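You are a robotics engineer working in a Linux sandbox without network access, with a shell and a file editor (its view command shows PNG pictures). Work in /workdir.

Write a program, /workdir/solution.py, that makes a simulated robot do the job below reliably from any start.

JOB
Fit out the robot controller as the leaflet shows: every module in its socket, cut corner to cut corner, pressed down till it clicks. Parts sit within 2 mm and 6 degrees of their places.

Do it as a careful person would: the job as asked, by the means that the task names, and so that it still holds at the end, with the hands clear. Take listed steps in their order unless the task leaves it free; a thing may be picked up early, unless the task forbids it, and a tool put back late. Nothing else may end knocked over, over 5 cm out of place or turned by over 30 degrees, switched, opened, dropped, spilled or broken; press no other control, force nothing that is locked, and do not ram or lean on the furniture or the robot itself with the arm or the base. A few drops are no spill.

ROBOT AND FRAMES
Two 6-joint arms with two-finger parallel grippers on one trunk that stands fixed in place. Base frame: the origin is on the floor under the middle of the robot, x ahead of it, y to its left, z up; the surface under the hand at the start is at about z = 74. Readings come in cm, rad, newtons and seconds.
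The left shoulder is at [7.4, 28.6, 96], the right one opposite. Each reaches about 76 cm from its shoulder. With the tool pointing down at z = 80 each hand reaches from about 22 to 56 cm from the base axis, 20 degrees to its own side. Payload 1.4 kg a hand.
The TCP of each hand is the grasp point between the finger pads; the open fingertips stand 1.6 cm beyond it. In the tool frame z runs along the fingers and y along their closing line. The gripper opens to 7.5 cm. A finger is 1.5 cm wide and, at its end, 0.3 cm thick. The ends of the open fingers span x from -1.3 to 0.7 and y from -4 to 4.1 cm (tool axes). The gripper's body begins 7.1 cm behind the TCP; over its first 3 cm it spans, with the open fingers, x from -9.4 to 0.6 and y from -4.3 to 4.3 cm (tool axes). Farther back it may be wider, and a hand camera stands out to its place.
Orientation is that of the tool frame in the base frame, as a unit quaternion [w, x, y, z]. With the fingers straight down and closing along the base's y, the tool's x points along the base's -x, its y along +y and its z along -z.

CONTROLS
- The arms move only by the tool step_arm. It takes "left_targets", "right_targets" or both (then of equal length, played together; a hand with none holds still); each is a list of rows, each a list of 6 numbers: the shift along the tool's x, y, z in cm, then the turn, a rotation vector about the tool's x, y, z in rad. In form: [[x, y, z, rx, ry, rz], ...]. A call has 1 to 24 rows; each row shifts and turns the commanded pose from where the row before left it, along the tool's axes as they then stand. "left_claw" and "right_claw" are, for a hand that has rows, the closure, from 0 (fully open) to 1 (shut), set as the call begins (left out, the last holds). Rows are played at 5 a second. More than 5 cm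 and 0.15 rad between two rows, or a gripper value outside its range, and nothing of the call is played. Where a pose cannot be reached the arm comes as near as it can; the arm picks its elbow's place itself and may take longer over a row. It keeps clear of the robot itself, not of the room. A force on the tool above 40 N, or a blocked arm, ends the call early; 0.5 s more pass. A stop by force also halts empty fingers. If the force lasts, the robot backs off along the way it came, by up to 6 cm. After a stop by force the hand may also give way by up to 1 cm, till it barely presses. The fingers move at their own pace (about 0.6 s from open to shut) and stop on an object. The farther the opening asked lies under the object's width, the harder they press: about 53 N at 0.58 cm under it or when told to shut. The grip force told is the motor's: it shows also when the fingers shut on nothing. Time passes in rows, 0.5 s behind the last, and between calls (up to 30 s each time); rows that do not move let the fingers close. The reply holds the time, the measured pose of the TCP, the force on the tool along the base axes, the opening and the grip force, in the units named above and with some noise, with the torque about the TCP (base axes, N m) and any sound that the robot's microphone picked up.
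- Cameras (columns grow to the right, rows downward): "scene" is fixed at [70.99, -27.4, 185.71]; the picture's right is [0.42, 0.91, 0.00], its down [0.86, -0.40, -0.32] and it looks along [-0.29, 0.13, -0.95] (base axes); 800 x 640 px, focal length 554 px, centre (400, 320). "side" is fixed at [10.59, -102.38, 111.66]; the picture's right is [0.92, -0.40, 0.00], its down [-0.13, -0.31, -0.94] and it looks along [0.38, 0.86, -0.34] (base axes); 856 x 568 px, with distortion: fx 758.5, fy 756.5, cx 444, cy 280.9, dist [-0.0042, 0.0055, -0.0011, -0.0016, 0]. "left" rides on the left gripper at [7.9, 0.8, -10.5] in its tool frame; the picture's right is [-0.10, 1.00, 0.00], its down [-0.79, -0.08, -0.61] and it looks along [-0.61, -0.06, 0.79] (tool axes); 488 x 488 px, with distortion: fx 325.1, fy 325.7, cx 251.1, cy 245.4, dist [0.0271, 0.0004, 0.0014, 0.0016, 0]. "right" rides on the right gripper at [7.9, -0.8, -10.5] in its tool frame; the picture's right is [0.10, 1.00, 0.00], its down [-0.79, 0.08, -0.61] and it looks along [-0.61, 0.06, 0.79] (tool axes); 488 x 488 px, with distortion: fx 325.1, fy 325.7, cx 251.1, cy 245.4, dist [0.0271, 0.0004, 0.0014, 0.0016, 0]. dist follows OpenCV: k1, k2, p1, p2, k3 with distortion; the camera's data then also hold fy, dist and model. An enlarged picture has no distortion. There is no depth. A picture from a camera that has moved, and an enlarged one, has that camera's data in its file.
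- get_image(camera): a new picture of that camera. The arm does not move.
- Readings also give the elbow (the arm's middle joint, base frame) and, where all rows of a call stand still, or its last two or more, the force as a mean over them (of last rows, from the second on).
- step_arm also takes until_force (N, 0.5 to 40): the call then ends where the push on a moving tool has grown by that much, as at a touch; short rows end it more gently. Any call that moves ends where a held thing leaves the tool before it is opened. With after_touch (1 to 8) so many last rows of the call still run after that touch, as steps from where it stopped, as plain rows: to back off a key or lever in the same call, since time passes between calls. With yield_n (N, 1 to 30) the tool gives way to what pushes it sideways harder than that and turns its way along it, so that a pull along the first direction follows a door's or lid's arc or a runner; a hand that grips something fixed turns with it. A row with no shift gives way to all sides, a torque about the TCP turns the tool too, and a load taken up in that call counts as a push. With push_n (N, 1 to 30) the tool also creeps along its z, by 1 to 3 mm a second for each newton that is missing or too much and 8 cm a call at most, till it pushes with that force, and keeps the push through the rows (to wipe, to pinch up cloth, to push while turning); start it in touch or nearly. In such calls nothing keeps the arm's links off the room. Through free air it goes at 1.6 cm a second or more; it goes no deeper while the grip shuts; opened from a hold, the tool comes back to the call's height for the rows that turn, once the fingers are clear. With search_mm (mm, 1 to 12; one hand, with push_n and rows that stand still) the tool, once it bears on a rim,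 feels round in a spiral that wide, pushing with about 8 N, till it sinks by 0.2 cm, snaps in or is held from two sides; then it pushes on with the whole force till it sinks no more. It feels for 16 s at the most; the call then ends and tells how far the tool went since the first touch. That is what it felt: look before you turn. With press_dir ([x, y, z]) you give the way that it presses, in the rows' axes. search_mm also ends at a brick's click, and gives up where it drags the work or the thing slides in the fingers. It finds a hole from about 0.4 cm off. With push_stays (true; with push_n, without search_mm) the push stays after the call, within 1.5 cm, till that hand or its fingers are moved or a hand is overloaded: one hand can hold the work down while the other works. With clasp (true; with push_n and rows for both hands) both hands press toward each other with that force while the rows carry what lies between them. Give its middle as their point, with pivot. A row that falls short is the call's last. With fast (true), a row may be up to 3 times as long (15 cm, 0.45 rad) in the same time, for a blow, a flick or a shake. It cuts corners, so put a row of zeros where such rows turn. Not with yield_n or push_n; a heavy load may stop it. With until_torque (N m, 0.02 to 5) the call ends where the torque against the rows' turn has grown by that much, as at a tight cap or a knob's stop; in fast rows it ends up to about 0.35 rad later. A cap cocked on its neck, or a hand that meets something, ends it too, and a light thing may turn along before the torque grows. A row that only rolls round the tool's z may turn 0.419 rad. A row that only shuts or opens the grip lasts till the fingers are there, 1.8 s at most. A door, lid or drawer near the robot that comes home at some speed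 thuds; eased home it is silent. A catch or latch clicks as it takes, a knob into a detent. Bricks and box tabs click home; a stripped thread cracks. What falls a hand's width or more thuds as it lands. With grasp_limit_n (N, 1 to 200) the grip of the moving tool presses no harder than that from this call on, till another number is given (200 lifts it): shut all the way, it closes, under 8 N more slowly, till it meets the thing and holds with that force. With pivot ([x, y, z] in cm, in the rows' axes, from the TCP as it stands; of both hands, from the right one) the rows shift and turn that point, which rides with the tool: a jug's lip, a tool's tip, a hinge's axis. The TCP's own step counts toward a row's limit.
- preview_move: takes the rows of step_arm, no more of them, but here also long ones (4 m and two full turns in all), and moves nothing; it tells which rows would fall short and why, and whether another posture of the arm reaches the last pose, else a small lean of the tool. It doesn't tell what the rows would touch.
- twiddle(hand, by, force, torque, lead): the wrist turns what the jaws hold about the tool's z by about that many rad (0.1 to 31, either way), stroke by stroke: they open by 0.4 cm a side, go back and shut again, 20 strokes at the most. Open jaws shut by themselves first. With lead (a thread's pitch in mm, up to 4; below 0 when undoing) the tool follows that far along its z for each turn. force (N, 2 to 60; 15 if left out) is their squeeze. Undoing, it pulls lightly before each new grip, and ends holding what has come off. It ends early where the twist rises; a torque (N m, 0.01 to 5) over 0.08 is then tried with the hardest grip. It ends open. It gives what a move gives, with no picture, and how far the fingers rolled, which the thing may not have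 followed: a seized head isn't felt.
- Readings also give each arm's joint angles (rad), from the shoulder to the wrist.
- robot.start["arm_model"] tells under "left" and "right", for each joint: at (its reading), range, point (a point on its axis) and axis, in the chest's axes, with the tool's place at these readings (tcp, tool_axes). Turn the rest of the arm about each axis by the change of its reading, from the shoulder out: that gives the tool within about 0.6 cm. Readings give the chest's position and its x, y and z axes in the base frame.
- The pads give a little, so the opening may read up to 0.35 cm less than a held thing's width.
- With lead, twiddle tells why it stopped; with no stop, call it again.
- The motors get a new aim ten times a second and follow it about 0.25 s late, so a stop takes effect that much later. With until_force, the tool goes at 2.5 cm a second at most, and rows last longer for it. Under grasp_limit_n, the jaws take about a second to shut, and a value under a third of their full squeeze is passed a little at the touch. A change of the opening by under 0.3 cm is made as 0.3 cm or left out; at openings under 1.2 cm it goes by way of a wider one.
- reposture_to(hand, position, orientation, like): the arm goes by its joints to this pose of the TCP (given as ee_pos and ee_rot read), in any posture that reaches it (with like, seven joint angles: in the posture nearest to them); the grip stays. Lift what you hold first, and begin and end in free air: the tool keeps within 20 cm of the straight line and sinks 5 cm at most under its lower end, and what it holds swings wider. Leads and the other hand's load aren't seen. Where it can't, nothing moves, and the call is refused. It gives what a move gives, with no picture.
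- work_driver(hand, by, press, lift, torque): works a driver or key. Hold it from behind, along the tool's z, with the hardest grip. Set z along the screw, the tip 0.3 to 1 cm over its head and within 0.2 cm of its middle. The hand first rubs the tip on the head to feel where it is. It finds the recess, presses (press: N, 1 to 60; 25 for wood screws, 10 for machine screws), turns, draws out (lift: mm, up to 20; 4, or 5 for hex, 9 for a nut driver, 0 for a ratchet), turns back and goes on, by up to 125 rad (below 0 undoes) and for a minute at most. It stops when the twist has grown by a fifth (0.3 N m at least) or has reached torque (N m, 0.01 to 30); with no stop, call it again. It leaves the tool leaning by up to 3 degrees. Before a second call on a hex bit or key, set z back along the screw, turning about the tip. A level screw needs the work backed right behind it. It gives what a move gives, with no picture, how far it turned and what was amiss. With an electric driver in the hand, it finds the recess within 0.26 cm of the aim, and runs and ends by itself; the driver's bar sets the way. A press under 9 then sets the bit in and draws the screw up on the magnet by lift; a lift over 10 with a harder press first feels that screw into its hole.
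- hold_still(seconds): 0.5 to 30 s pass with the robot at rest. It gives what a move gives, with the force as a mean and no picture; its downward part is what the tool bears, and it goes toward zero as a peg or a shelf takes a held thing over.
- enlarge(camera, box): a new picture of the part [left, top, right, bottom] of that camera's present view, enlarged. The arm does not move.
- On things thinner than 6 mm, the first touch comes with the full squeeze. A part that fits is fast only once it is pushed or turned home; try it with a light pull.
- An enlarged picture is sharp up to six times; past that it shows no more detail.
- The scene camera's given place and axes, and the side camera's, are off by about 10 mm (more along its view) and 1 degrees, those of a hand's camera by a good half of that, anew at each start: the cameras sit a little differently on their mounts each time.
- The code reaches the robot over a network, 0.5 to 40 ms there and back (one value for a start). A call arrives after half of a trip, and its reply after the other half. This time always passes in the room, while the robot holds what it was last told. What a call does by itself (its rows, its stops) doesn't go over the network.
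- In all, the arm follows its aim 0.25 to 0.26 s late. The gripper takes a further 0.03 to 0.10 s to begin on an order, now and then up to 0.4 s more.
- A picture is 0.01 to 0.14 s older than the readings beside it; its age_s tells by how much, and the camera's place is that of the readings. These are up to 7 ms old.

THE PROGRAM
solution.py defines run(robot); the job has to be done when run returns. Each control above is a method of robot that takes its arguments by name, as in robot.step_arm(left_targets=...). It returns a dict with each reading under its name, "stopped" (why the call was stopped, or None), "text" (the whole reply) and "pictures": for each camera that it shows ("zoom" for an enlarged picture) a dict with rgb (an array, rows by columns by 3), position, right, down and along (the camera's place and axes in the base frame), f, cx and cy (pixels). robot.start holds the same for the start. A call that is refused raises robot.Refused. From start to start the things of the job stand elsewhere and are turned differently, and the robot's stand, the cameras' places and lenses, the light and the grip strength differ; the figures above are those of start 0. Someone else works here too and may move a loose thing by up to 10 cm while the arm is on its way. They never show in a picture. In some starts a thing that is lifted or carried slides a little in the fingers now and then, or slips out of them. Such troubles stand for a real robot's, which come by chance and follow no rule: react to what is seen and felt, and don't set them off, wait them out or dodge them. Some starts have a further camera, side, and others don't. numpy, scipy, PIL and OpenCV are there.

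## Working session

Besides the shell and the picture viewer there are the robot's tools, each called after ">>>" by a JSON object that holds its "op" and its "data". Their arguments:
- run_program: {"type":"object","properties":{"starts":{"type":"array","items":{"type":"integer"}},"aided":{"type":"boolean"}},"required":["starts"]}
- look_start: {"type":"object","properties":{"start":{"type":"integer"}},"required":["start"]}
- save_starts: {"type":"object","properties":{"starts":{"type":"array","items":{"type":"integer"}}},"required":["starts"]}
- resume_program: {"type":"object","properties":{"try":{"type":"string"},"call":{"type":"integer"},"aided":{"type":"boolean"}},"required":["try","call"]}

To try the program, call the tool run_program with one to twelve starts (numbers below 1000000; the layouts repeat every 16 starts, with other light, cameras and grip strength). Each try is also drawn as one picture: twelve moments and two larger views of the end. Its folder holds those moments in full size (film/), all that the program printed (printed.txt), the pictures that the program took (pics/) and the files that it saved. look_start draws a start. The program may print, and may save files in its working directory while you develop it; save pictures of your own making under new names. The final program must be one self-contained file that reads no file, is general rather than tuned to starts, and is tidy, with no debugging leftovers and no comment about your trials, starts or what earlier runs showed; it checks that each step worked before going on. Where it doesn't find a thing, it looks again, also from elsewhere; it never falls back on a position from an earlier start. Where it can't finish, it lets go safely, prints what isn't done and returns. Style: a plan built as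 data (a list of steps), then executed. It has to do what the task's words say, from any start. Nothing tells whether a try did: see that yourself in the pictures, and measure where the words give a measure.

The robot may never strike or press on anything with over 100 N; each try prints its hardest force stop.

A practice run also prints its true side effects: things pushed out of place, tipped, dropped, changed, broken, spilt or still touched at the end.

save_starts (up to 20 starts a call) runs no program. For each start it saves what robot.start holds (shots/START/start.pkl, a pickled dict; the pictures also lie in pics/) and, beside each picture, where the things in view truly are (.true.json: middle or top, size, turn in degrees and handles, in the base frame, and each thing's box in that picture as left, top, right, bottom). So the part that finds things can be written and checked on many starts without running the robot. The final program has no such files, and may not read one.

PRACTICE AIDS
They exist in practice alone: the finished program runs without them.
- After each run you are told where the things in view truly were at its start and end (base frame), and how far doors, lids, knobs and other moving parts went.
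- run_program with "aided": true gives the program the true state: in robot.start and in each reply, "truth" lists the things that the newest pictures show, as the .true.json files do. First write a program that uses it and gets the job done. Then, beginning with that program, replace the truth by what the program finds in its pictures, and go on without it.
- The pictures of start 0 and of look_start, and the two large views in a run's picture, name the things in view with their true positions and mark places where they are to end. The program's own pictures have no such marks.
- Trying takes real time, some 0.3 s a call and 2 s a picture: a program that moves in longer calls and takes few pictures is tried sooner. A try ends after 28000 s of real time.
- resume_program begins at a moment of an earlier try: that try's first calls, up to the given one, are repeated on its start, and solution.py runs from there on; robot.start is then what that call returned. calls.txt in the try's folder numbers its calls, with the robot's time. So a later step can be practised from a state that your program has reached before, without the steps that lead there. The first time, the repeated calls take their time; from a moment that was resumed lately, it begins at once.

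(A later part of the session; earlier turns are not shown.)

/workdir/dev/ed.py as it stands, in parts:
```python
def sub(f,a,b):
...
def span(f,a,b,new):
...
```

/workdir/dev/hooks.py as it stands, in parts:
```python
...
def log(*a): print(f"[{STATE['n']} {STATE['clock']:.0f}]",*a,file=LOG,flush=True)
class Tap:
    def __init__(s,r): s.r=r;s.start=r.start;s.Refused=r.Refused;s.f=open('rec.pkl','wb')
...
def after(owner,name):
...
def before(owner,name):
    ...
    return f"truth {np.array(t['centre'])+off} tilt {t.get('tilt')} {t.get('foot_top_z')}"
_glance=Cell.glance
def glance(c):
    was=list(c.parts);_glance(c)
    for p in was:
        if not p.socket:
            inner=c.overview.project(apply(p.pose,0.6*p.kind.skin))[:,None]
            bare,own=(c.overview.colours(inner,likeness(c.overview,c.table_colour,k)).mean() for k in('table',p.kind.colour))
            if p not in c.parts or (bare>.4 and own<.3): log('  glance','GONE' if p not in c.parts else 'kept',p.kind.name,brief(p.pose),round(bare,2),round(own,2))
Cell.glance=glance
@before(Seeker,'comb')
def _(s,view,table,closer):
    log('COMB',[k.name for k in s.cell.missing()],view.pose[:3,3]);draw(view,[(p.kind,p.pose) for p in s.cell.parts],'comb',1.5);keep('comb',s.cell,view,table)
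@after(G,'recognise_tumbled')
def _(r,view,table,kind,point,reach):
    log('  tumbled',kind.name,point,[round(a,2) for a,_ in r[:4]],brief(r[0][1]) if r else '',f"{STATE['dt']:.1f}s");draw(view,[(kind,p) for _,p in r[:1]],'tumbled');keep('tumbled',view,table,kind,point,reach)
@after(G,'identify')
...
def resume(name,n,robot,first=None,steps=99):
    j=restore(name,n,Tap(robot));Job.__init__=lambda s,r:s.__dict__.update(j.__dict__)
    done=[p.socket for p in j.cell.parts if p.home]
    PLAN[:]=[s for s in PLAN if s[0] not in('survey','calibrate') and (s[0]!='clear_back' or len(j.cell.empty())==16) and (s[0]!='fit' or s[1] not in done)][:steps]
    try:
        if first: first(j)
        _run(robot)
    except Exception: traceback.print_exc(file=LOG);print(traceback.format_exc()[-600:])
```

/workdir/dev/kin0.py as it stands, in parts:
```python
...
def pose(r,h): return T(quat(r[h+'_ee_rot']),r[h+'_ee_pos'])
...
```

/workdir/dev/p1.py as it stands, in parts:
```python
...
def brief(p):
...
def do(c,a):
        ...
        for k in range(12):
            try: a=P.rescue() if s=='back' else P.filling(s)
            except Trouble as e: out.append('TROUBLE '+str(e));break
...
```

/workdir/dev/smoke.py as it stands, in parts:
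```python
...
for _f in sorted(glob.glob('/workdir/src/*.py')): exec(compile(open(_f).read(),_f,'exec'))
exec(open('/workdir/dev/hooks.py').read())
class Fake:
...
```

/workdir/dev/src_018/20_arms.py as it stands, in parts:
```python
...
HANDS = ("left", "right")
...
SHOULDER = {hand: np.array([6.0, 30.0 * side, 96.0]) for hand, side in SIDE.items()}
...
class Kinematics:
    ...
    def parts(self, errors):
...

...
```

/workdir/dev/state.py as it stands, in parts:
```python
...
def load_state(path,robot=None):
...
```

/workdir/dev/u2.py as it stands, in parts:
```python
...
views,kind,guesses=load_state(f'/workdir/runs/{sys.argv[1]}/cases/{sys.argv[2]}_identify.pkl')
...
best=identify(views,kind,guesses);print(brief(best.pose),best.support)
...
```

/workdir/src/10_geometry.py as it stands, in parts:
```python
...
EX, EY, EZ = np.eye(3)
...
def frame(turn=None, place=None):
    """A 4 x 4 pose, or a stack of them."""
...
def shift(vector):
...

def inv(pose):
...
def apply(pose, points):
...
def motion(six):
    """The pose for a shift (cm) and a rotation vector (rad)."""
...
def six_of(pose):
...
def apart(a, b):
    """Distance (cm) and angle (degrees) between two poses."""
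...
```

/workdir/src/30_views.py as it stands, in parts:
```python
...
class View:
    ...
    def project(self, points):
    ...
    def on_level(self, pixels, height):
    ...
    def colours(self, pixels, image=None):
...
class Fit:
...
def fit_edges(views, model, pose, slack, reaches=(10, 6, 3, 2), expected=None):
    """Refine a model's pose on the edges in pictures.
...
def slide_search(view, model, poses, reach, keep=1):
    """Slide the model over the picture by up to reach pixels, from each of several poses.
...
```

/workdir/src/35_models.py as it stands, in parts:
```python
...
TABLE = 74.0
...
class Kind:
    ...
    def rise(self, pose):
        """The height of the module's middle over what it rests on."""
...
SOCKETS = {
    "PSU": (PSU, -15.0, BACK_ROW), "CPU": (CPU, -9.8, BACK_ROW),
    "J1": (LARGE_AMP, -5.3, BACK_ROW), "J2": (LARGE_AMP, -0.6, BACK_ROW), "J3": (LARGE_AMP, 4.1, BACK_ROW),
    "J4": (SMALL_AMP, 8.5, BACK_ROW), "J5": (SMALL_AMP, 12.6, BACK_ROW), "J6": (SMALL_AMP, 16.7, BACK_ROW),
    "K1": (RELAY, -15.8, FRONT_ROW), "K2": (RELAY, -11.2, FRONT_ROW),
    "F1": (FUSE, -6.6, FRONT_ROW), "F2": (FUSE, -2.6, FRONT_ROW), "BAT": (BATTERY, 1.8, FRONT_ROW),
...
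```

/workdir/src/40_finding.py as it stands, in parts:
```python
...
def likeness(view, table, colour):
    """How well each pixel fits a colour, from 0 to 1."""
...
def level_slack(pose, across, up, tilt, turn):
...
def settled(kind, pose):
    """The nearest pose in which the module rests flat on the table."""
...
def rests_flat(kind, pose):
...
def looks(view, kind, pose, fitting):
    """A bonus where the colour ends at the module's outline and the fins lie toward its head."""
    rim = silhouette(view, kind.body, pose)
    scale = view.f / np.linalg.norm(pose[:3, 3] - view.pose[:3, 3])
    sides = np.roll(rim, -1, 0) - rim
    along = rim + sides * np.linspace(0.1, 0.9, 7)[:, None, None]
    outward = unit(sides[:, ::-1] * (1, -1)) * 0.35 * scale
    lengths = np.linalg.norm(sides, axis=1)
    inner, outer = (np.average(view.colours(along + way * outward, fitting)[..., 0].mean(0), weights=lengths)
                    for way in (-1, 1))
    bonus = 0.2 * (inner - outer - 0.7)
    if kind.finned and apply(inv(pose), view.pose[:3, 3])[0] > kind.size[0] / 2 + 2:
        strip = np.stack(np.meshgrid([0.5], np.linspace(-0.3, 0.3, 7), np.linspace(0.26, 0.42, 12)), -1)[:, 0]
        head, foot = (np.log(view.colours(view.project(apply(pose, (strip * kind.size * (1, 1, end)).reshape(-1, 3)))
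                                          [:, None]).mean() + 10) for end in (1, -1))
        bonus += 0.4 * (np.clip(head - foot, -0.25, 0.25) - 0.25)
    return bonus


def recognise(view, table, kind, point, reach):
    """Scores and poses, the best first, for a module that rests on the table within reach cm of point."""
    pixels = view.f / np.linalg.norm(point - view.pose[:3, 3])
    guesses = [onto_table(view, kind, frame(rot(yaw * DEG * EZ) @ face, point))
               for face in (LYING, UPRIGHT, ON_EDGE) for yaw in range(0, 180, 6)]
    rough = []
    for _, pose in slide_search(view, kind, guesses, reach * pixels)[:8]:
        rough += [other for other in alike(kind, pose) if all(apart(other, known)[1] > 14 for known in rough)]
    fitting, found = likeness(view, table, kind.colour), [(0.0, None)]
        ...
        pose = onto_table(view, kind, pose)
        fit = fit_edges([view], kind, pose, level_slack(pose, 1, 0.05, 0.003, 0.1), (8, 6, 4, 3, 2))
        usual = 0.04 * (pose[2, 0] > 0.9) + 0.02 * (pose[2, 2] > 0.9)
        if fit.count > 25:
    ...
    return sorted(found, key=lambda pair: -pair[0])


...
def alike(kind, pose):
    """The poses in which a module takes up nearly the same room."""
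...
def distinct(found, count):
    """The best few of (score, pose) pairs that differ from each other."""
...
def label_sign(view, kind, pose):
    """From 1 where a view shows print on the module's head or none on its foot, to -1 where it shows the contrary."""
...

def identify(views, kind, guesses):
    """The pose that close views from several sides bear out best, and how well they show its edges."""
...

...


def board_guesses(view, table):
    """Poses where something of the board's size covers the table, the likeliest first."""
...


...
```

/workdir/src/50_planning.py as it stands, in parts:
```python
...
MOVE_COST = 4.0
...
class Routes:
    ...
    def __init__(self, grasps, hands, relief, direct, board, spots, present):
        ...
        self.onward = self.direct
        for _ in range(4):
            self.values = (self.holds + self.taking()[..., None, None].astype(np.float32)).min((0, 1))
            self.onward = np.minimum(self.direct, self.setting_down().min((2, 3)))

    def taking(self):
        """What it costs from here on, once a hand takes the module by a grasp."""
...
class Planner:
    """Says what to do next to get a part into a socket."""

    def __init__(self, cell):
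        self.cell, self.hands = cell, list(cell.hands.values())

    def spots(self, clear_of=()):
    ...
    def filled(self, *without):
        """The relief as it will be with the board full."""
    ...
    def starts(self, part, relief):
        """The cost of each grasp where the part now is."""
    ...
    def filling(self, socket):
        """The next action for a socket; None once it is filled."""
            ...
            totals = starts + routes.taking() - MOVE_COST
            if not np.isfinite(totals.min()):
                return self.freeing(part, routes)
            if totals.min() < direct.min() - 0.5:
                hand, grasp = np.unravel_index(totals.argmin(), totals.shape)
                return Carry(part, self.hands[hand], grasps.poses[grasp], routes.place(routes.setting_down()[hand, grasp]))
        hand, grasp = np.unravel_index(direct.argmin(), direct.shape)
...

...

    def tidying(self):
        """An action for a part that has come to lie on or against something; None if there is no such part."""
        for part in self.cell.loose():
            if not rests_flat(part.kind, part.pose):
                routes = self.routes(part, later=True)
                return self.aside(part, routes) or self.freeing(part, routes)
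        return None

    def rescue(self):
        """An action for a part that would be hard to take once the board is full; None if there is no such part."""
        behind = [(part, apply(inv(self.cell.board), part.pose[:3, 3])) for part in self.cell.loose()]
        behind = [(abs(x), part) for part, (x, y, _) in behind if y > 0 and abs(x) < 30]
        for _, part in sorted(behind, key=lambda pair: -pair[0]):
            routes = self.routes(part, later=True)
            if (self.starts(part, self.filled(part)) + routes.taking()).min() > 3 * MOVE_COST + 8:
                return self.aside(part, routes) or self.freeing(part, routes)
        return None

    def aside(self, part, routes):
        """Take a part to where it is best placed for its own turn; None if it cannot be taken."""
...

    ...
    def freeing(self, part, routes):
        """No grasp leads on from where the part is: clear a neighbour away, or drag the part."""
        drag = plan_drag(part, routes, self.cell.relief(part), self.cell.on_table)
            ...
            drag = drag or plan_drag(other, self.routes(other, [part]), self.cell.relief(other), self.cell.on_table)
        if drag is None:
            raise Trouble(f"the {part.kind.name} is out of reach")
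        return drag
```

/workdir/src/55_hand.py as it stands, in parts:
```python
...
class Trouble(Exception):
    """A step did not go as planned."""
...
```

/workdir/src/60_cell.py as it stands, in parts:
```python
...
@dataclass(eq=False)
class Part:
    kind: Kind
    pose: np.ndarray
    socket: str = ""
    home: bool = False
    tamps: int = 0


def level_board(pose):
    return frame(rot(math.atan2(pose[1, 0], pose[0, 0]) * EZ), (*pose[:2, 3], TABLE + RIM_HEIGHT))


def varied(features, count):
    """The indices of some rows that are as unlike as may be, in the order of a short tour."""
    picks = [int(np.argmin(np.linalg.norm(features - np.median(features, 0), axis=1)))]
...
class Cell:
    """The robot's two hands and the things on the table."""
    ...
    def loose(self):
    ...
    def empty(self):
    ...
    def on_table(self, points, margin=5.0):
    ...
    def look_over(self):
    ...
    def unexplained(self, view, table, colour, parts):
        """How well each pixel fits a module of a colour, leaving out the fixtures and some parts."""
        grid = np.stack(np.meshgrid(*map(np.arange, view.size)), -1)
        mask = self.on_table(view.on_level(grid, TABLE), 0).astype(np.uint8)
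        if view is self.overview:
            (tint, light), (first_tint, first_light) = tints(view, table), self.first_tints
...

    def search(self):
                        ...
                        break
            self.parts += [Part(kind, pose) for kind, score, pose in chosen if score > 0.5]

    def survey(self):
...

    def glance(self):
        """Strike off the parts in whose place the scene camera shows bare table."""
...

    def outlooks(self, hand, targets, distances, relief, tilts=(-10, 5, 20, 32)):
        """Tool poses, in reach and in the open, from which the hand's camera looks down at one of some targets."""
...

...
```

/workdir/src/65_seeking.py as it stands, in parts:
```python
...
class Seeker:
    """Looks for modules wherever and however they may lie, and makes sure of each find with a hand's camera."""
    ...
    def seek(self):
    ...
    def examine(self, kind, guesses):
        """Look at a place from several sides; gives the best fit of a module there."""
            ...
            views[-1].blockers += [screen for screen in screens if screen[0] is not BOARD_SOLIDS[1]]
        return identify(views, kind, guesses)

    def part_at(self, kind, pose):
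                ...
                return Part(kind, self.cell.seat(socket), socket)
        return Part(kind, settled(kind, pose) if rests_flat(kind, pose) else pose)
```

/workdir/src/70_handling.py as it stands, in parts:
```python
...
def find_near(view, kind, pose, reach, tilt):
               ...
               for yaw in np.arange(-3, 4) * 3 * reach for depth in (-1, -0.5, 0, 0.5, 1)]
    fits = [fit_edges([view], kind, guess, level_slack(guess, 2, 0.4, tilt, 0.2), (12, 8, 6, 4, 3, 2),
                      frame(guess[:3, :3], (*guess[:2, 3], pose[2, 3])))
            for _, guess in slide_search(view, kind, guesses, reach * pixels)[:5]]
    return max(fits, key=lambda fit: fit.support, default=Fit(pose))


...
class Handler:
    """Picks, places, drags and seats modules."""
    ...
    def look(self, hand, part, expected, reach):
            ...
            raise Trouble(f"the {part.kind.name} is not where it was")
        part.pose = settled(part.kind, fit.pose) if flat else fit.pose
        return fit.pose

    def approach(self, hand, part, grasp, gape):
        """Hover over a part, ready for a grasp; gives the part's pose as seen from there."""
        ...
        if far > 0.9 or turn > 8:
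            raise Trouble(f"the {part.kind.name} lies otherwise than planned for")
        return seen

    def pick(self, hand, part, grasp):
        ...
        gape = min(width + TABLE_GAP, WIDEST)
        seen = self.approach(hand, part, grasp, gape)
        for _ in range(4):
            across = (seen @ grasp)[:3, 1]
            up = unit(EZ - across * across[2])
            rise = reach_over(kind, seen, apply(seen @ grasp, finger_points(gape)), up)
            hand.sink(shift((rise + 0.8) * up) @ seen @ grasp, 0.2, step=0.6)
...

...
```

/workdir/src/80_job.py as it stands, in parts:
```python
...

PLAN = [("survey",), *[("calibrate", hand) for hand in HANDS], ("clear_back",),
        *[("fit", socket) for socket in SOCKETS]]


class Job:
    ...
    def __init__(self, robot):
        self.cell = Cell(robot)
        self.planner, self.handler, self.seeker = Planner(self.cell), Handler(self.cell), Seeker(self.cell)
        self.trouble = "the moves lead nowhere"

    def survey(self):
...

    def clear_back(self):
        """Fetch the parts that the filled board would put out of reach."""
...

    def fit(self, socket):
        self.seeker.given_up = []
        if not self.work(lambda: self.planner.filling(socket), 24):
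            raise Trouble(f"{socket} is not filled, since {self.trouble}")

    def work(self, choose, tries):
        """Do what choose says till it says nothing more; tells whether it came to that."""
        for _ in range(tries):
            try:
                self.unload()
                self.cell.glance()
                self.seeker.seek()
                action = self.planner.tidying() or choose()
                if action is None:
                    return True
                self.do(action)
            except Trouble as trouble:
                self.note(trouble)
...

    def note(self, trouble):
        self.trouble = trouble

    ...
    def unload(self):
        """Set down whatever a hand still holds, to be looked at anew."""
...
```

```bash
cd /workdir/dev && cp -r ../src src_020 && python - <<'EOF'
from ed import *
sub('40_finding.py','''    if kind.finned and apply(inv(pose), view.pose[:3, 3])[0] > kind.size[0] / 2 + 2:
        strip = np.stack(np.meshgrid([0.5], np.linspace(-0.3, 0.3, 7), np.linspace(0.26, 0.42, 12)), -1)[:, 0]
''','''    side = apply(inv(pose), view.pose[:3, 3])[0]
    if kind.finned and abs(side) > kind.size[0] / 2 + 2:
        strip = np.stack(np.meshgrid(np.sign(side) / 2, np.linspace(-0.3, 0.3, 7), np.linspace(0.26, 0.42, 12)), -1)[:, 0]
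''')
sub('40_finding.py','usual = 0.04 * (pose[2, 0] > 0.9) + 0.02 * (pose[2, 2] > 0.9)','usual = 0.05 * (pose[2, 0] > 0.9) + 0.025 * (pose[2, 2] > 0.9)')
span('40_finding.py','def identify(','def board_guesses','''def judge(views, kind, pose):
    """How well close views bear a pose out, each with some play for its camera; and their mean fit."""
    fits = [fit_edges([view], kind, pose, [0.4] * 3 + [0.02] * 3, (16, 12, 8, 6, 4, 3, 2)) for view in views]
    merit = sum((fit.support - 0.35) * fit.count / 150 + 0.15 * label_sign(view, kind, fit.pose)
                for view, fit in zip(views, fits))
    counts, supports = np.array([(fit.count + 1, fit.support + 1e-3) for fit in fits]).T
    mean = np.average([six_of(inv(pose) @ fit.pose) for fit in fits], 0, counts * supports ** 2)
    return merit, Fit(pose @ motion(mean), np.average(supports, 0, counts))


def shows_way_round(view, kind, pose):
    """Whether a view tells a module's pose from those in which it would look much the same."""
    others = [shift((kind.rise(other) - kind.rise(pose)) * EZ) @ other for other in alike(kind, pose) if apart(other, pose)[1] > 1]
    return judge([view], kind, pose)[0] > max(judge([view], kind, other)[0] for other in others) + 0.03


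def identify(views, kind, guesses):
    """The fit of a module that close views from several sides bear out best."""
    places = []
    for view in views:
        pixels = view.f / np.linalg.norm(guesses[0][:3, 3] - view.pose[:3, 3])
        places += distinct(slide_search(view, kind, guesses, 1.5 * pixels), 5)
    joined = [fit_edges(views, kind, pose, [1.5] * 3 + [0.15] * 3, (20, 14, 10, 7, 5)).pose for _, pose in places]
    rough = distinct([(merit, fit.pose) for merit, fit in (judge(views, kind, pose) for pose in joined)], 3)
    verdicts = [judge(views, kind, judge(views, kind, other)[1].pose) for _, pose in rough for other in alike(kind, pose)]
    return max(verdicts, key=lambda verdict: verdict[0], default=(0, Fit(guesses[0])))[1]


''')
# planner
span('50_planning.py','    def tidying(self):','    def aside(','''    def tidying(self):
        """An action for a part that lies on or against something, or that the filled board would put out of reach."""
        def place_on_board(part):
            return apply(inv(self.cell.board), part.pose[:3, 3])

        for part in sorted(self.cell.loose(), key=lambda part: -abs(place_on_board(part)[0])):
            (x, y, _), flat = place_on_board(part), rests_flat(part.kind, part.pose)
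            if part in self.can_wait or (flat and (y < 0 or abs(x) > 30)):
                continue
            routes = self.routes(part, later=True)
            if flat and (self.starts(part, self.filled(part)) + routes.taking()).min() < 3 * MOVE_COST + 8:
                self.can_wait.append(part)
            elif action := self.aside(part, routes) or self.freeing(part, routes):
                return action
        return None

''')
sub('50_planning.py','''        self.cell, self.hands = cell, list(cell.hands.values())
''','''        self.cell, self.hands, self.can_wait = cell, list(cell.hands.values()), []
''')
sub('50_planning.py','''            if not np.isfinite(totals.min()):
                return self.freeing(part, routes)
''','''            if not np.isfinite(totals.min()):
                if action := self.freeing(part, routes):
                    return action
                raise Trouble(f"the {kind.name} is out of reach")
''')
sub('50_planning.py','''        if drag is None:
            raise Trouble(f"the {part.kind.name} is out of reach")
        return drag''','''        return drag''')
sub('50_planning.py','''clear a neighbour away, or drag the part."""''','''clear a neighbour away or drag the part, if either can be done."""''')
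# cell
sub('60_cell.py','''class Part:
    kind: Kind
    pose: np.ndarray
    socket: str = ""
    home: bool = False
    tamps: int = 0
''','''class Part:
    """A module that no hand holds.

    sure tells that a hand's camera has shown which way round it lies; bare is how much of it looks like the table.
    """
    kind: Kind
    pose: np.ndarray
    socket: str = ""
    home: bool = False
    sure: bool = True
    bare: float = 0.25
    tamps: int = 0
    surprises: int = 0
''')
sub('60_cell.py','''        grid = np.stack(np.meshgrid(*map(np.arange, view.size)), -1)
        mask = self.on_table(view.on_level(grid, TABLE), 0).astype(np.uint8)
''','''        spots = view.on_level(np.stack(np.meshgrid(*map(np.arange, view.size)), -1), TABLE)
        in_reach = np.hypot(spots[..., 0] - SHOULDER["left"][0], np.abs(spots[..., 1]) - SHOULDER["left"][1]) < 84
        mask = (self.on_table(spots, 0) & in_reach).astype(np.uint8)
''')
sub('60_cell.py','''            self.parts += [Part(kind, pose) for kind, score, pose in chosen if score > 0.5]
''','''            self.parts += [Part(kind, pose, sure=False, bare=self.bareness(kind, pose)) for kind, score, pose in chosen
                           if score > 0.5]
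''')
span('60_cell.py','    def glance(self):','    def outlooks','''    def bareness(self, kind, pose):
        """The share of a module's place that has the table's colour in the scene camera's view."""
        inner = self.overview.project(apply(pose, 0.6 * kind.skin))[:, None]
        return self.overview.colours(inner, likeness(self.overview, self.table_colour, "table")).mean()

    def glance(self):
        """Strike off the parts in whose place bare table has come to show."""
        self.look_over()
        self.parts = [part for part in self.parts if part.socket or self.bareness(part.kind, part.pose) < part.bare + 0.35]

''')
# seeker
sub('65_seeking.py','''        return Part(kind, settled(kind, pose) if rests_flat(kind, pose) else pose)
''','''        return Part(kind, settled(kind, pose) if rests_flat(kind, pose) else pose, bare=max(0.1, self.cell.bareness(kind, pose)))

    def confirm(self, part):
        """Make sure which way round a part lies."""
        self.cell.parts.remove(part)
        fit = self.examine(part.kind, [part.pose])
        self.cell.parts.append(self.part_at(part.kind, fit.pose if fit.support > 0.5 else part.pose))
''')
sub('65_seeking.py','for _ in range(4):\n            patch','for _ in range(5):\n            patch')
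sub('65_seeking.py','''        return identify(views, kind, guesses)''','''        return identify(views, kind, guesses)''')
# handling
sub('70_handling.py','''    fits = [fit_edges([view], kind, guess, level_slack(guess, 2, 0.4, tilt, 0.2), (12, 8, 6, 4, 3, 2),
                      frame(guess[:3, :3], (*guess[:2, 3], pose[2, 3])))
            for _, guess in slide_search(view, kind, guesses, reach * pixels)[:5]]
    return max(fits, key=lambda fit: fit.support, default=Fit(pose))
''','''    fits = [fit_edges([view], kind, guess, level_slack(guess, 2, 0.4, tilt, 0.2), (12, 8, 6, 4, 3, 2),
                      frame(guess[:3, :3], (*guess[:2, 3], pose[2, 3])))
            for _, guess in slide_search(view, kind, guesses, reach * pixels)[:5] + [(0, pose)]]
    return max(fits, key=lambda fit: fit.support - 0.08 * apart(fit.pose, pose)[0])
''')
sub('70_handling.py','''    def __init__(self, cell):
        self.cell = cell
''','''    def __init__(self, cell, seeker):
        self.cell, self.seeker = cell, seeker
''')
sub('70_handling.py','''        part.pose = settled(part.kind, fit.pose) if flat else fit.pose
''','''        part.pose = settled(part.kind, fit.pose) if flat else fit.pose
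        part.sure = part.sure or shows_way_round(view, part.kind, fit.pose)
''')
sub('70_handling.py','''            raise Trouble(f"the {part.kind.name} lies otherwise than planned for")
''','''            part.surprises += 1
            raise (hand.failure if part.surprises > 1 else Trouble)(f"the {part.kind.name} lies otherwise than planned for")
''')
sub('70_handling.py','''        seen = self.approach(hand, part, grasp, gape)
        for _ in range(4):''','''        seen = self.approach(hand, part, grasp, gape)
        if not part.sure:
            self.seeker.confirm(part)
            raise Trouble(f"the {kind.name} needed a closer look")
        for _ in range(4):''')
# job
sub('80_job.py','''PLAN = [("survey",), *[("calibrate", hand) for hand in HANDS], ("clear_back",),
        *[("fit", socket) for socket in SOCKETS]]
''','''PLAN = [("survey",), *[("calibrate", hand) for hand in HANDS], *[("fit", socket) for socket in SOCKETS]]
''')
sub('80_job.py','''        self.planner, self.handler, self.seeker = Planner(self.cell), Handler(self.cell), Seeker(self.cell)
        self.trouble = "the moves lead nowhere"
''','''        self.planner, self.seeker = Planner(self.cell), Seeker(self.cell)
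        self.handler, self.trouble = Handler(self.cell, self.seeker), None
''')
span('80_job.py','    def clear_back','    def note','''    def fit(self, socket):
        """Look, choose and act till the socket is filled."""
        self.seeker.given_up, self.trouble = [], "the moves lead nowhere"
        for _ in range(30):
            try:
                self.unload()
                self.cell.glance()
                self.seeker.seek()
                action = self.planner.tidying() or self.planner.filling(socket)
                if action is None:
                    return
                self.do(action)
            except Trouble as trouble:
                self.note(trouble)
        raise Trouble(f"{socket} is not filled, since {self.trouble}")

''')
s=open('hooks.py').read()
i=s.index("_glance=Cell.glance");j=s.index("@before(Seeker,'comb')")
s=s[:i]+"""_glance=Cell.glance
def glance(c):
    was=list(c.parts);_glance(c)
    for p in was:
        if not p.socket:
            bare=c.bareness(p.kind,p.pose)
            if bare>p.bare+.2: log('  glance','GONE' if p not in c.parts else 'kept',p.kind.name,brief(p.pose),round(bare,2),round(p.bare,2))
Cell.glance=glance
@after(G,'shows_way_round')
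def _(r,view,kind,pose):
    if not r: log('  DOUBT',kind.name,brief(pose))
"""+s[j:]
s=s.replace("[round(a,2) for a,_ in r[:4]]","np.array([a for a,_ in r[:4]])")
s=s.replace(" and (s[0]!='clear_back' or len(j.cell.empty())==16)","")
open('hooks.py','w').write(s)
s=open('p1.py').read()
s=s.replace("P.rescue() if s=='back'","P.tidying() if s=='back'");open('p1.py','w').write(s)
EOF
cat > u5.py <<'EOF'
from lib import *
k=int(sys.argv[1])
for f in sorted(glob.glob('/workdir/runs/020_*/cases/*_identify.pkl'))[k::2]:
    run=f.split('/')[3];n=int(f[-17:-13]);views,kind,guesses=load_state(f);t=time.time();b=identify(views,kind,guesses)
    old=[l for l in open(f'/workdir/runs/{run}/log.txt') if l.startswith(f'[{n} ') and 'identify' in l][0].split()
    print(run[9:],n,kind.name[:6],round(b.support,2),brief(b.pose),'|',*old[-4:-1],f'{time.time()-t:.0f}s')
EOF
(python u5.py 0 > /tmp/u5a & python u5.py 1 > /tmp/u5b; wait); sort /tmp/u5a /tmp/u5b
```

```text
32 1242 backup 0.95 (37.0,-1.7,75.25)-x/0 yaw53 | 0.86 (37.0,-1.7,75.14)-x/1 yaw51 10s
32 1602 grey t 0.85 (32.7,-14.8,76.15)-y/0 yaw131 | 0.85 (32.7,-14.8,76.20)-y/0 yaw131 7s
32 317 grey t 0.91 (47.5,-57.5,75.11)+x/0 yaw-101 | 0.9 (47.5,-57.5,75.05)+x/0 yaw-101 7s
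32 398 large  0.95 (22.8,-17.2,75.33)+x/0 yaw-145 | 0.95 (22.8,-17.2,75.32)+x/0 yaw-145 9s
32 455 backup 0.96 (29.8,-8.9,75.25)+x/0 yaw82 | 0.96 (29.8,-8.9,75.27)+x/0 yaw81 9s
33 1353 backup 0.95 (25.0,0.8,75.40)+y/45 yaw40 | 0.87 (24.9,0.8,75.41)+y/45 yaw40 9s
33 1393 backup 0.96 (24.6,1.5,75.30)-x/0 yaw130 | 0.82 (24.5,1.5,75.51)-x/1 yaw130 9s
33 254 power  0.92 (50.4,18.9,79.65)+z/0 yaw-105 | 0.92 (50.4,18.8,79.68)+z/0 yaw-105 9s
33 690 small  0.92 (44.8,8.6,77.44)+x/0 yaw-5 | 0.92 (44.8,8.5,77.40)+x/0 yaw-5 9s
34 1100 safety 0.96 (40.5,10.9,75.17)+x/0 yaw126 | 0.96 (40.6,11.0,75.25)+x/0 yaw126 10s
34 1149 safety 0.93 (41.5,3.5,75.16)+x/0 yaw-6 | 0.93 (41.5,3.5,75.15)+x/1 yaw-6 10s
34 1557 backup 0.9 (42.2,-13.0,75.26)+x/0 yaw90 | 0.89 (42.3,-13.0,75.21)+x/1 yaw90 10s
34 1636 backup 0.94 (41.1,-6.1,76.08)+z/0 yaw119 | 0.94 (41.1,-6.0,76.07)+z/0 yaw120 10s
34 1716 green  0.89 (63.6,-33.4,74.91)+x/0 yaw-160 | 0.84 (63.5,-33.3,74.91)+x/1 yaw-160 10s
34 1887 red te 0.93 (54.4,-10.5,77.09)+y/18 yaw-60 | 0.88 (54.5,-10.4,76.86)+y/19 yaw-59 12s
34 1925 red te 0.92 (54.9,-13.5,77.11)+y/0 yaw-70 | 0.89 (55.0,-13.5,76.99)+y/1 yaw-70 11s
34 358 proces 0.94 (57.6,3.7,79.96)-y/23 yaw21 | 0.94 (57.6,3.7,79.90)-y/23 yaw21 10s
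34 562 large  0.95 (38.7,-1.0,75.38)-x/0 yaw-148 | 0.94 (38.7,-1.0,75.25)-x/0 yaw-149 10s
34 680 large  0.97 (40.9,47.3,75.51)+x/0 yaw63 | 0.97 (40.9,47.3,75.48)+x/1 yaw63 10s
34 970 small  0.94 (25.2,-25.7,75.04)+x/0 yaw1 | 0.9 (25.2,-25.7,75.13)+x/1 yaw1 8s
35 1286 fuse c 0.95 (31.8,-7.6,75.52)-y/0 yaw119 | 0.95 (31.8,-7.6,75.44)-y/0 yaw119 9s
35 1477 green  0.89 (29.9,-3.2,74.91)+x/0 yaw82 | 0.89 (29.8,-3.2,74.96)+x/1 yaw82 10s
35 1551 green  0.91 (25.1,-8.7,74.81)+x/0 yaw-113 | 0.88 (25.0,-8.8,75.02)+x/0 yaw-113 10s
35 1727 grey t 0.89 (36.9,-39.6,75.04)+x/0 yaw7 | 0.89 (36.9,-39.5,75.05)+x/0 yaw7 7s
35 401 large  0.95 (57.6,50.6,75.40)+x/0 yaw107 | 0.95 (57.6,50.6,75.37)+x/1 yaw107 9s
35 508 large  0.95 (31.8,-20.4,77.52)+z/0 yaw-60 | 0.94 (31.7,-20.4,77.58)+z/1 yaw-60 9s
35 660 small  0.91 (44.2,-17.4,77.42)+x/0 yaw-145 | 0.91 (44.3,-17.4,77.39)+x/0 yaw-145 10s
35 920 safety 0.94 (33.1,1.8,75.16)-x/0 yaw-84 | 0.94 (33.1,1.8,75.15)-x/0 yaw-83 9s
36 302 large  0.93 (54.7,0.8,77.70)-x/0 yaw-1 | 0.85 (54.7,0.8,77.63)-x/0 yaw-1 10s
36 594 small  0.89 (64.1,3.1,74.89)-x/0 yaw70 | 0.93 (64.2,3.0,74.82)-x/1 yaw69 8s
36 854 small  0.92 (35.1,3.1,76.82)-z/0 yaw120 | 0.85 (35.1,3.1,76.86)-z/1 yaw121 9s
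37 1077 fuse c 0.93 (33.8,0.7,74.72)+x/0 yaw-97 | 0.85 (33.8,0.7,74.93)+x/2 yaw-97 10s
37 1407 red te 0.91 (40.4,-31.4,75.06)-x/0 yaw-113 | 0.88 (40.3,-31.3,75.21)-x/1 yaw-113 9s
37 188 power  0.85 (40.7,24.3,76.02)+x/0 yaw44 | 0.85 (40.7,24.3,75.95)+x/0 yaw44 10s
38 556 large  0.91 (32.1,-0.1,77.41)+z/0 yaw-31 | 0.91 (32.1,-0.1,77.50)+z/0 yaw-31 9s
38 638 small  0.92 (36.7,-18.7,75.17)+x/4 yaw-90 | 0.92 (36.7,-18.7,75.30)+x/4 yaw-90 9s
38 795 small  0.94 (44.4,-5.5,77.39)+x/0 yaw97 | 0.94 (44.4,-5.5,77.32)+x/0 yaw97 10s
39 1356 green  0.93 (32.5,-6.1,74.85)-x/0 yaw-30 | 0.77 (32.5,-6.1,74.98)-x/0 yaw-30 10s
39 559 green  0.87 (32.8,-31.4,74.86)+x/1 yaw8 | 0.88 (32.8,-31.4,74.96)+x/1 yaw8 10s
39 576 small  0.95 (46.8,-25.7,75.65)+x/10 yaw105 | 0.95 (46.8,-25.7,75.61)+x/10 yaw105 10s
39 629 red te 0.91 (37.8,-31.7,75.09)+x/0 yaw13 | 0.91 (37.8,-31.7,75.14)+x/1 yaw14 10s
39 987 safety 0.98 (40.7,-10.0,75.11)-x/0 yaw-151 | 0.98 (40.7,-10.0,75.15)-x/1 yaw-151 9s
40 1109 fuse c 0.92 (45.1,13.9,76.90)-z/42 yaw90 | 0.9 (45.2,13.9,76.76)-z/43 yaw90 9s
40 1280 fuse c 0.94 (32.7,9.9,74.80)-x/0 yaw-120 | 0.83 (32.7,9.9,74.89)-x/1 yaw-120 10s
40 1604 green  0.89 (38.2,-0.8,74.76)-x/1 yaw-51 | 0.59 (38.2,-0.9,75.01)-x/3 yaw-52 9s
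40 572 small  0.95 (56.2,-32.8,75.08)+x/0 yaw62 | 0.94 (56.2,-32.8,75.12)+x/0 yaw62 9s
40 715 small  0.96 (32.1,-17.6,75.08)+x/0 yaw36 | 0.85 (32.2,-17.7,75.04)+x/1 yaw36 10s
40 967 safety 0.94 (22.9,7.6,75.21)-x/0 yaw77 | 0.93 (23.0,7.7,75.17)-x/1 yaw77 8s
42 1223 safety 0.95 (38.7,2.6,75.37)+x/7 yaw31 | 0.95 (38.8,2.6,75.30)+x/7 yaw31 10s
42 1342 safety 0.92 (45.6,8.1,78.50)+z/11 yaw-90 | 0.92 (45.7,8.1,78.43)+z/11 yaw-90 9s
42 159 large  0.92 (65.7,19.0,75.31)+x/0 yaw-63 | 0.91 (65.7,19.0,75.28)+x/1 yaw-62 10s
42 1592 fuse c 0.94 (36.6,3.4,75.50)-y/0 yaw-54 | 0.94 (36.6,3.4,75.48)-y/1 yaw-53 9s
42 646 small  0.92 (56.5,-26.6,75.59)-x/13 yaw-2 | 0.82 (56.5,-26.6,75.45)-x/11 yaw-3 9s
42 960 small  0.94 (35.0,-6.0,76.84)-z/0 yaw120 | 0.94 (35.0,-6.0,76.84)-z/0 yaw120 9s
43 1333 fuse c 0.89 (27.8,-5.2,74.84)+x/1 yaw-21 | 0.9 (27.7,-5.2,74.85)+x/0 yaw-21 10s
43 154 safety 0.9 (69.6,20.3,75.14)+x/0 yaw-57 | 0.7 (69.7,20.2,74.95)+x/3 yaw-57 10s
43 310 proces 0.92 (36.0,19.4,77.23)-z/0 yaw95 | 0.92 (36.0,19.5,77.28)-z/0 yaw95 10s
43 364 safety 0.94 (32.8,26.8,75.18)+x/0 yaw18 | 0.94 (32.8,26.8,75.16)+x/1 yaw18 9s
43 610 large  0.92 (40.7,-17.6,77.53)+z/0 yaw-57 | 0.92 (40.6,-17.6,77.57)+z/0 yaw-57 11s
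43 696 large  0.97 (67.7,33.1,75.36)+x/0 yaw-110 | 0.91 (67.8,33.1,75.19)+x/1 yaw-109 10s
44 1161 safety 0.91 (64.5,51.0,75.05)+x/0 yaw-125 | 0.76 (64.4,50.9,75.03)+x/0 yaw-125 10s
44 1391 fuse c 0.94 (41.4,17.3,74.74)-x/0 yaw157 | 0.67 (41.5,17.2,74.60)-x/1 yaw157 10s
44 1544 fuse c 0.93 (49.5,2.6,76.42)-x/36 yaw-1 | 0.93 (49.5,2.7,76.29)-x/36 yaw-1 9s
44 649 small  0.95 (40.9,-12.5,75.05)+x/0 yaw43 | 0.77 (40.9,-12.5,74.91)-x/1 yaw-137 11s
44 693 small  0.94 (46.5,-12.0,75.77)-x/12 yaw109 | 0.94 (46.5,-11.9,75.70)-x/12 yaw109 10s
44 786 small  0.96 (38.0,-17.1,76.88)+z/0 yaw90 | 0.86 (38.1,-17.1,76.94)+z/0 yaw90 10s
44 990 small  0.89 (41.5,5.0,76.79)+z/0 yaw-110 | 0.86 (41.4,5.0,76.78)+z/0 yaw-110 10s
```

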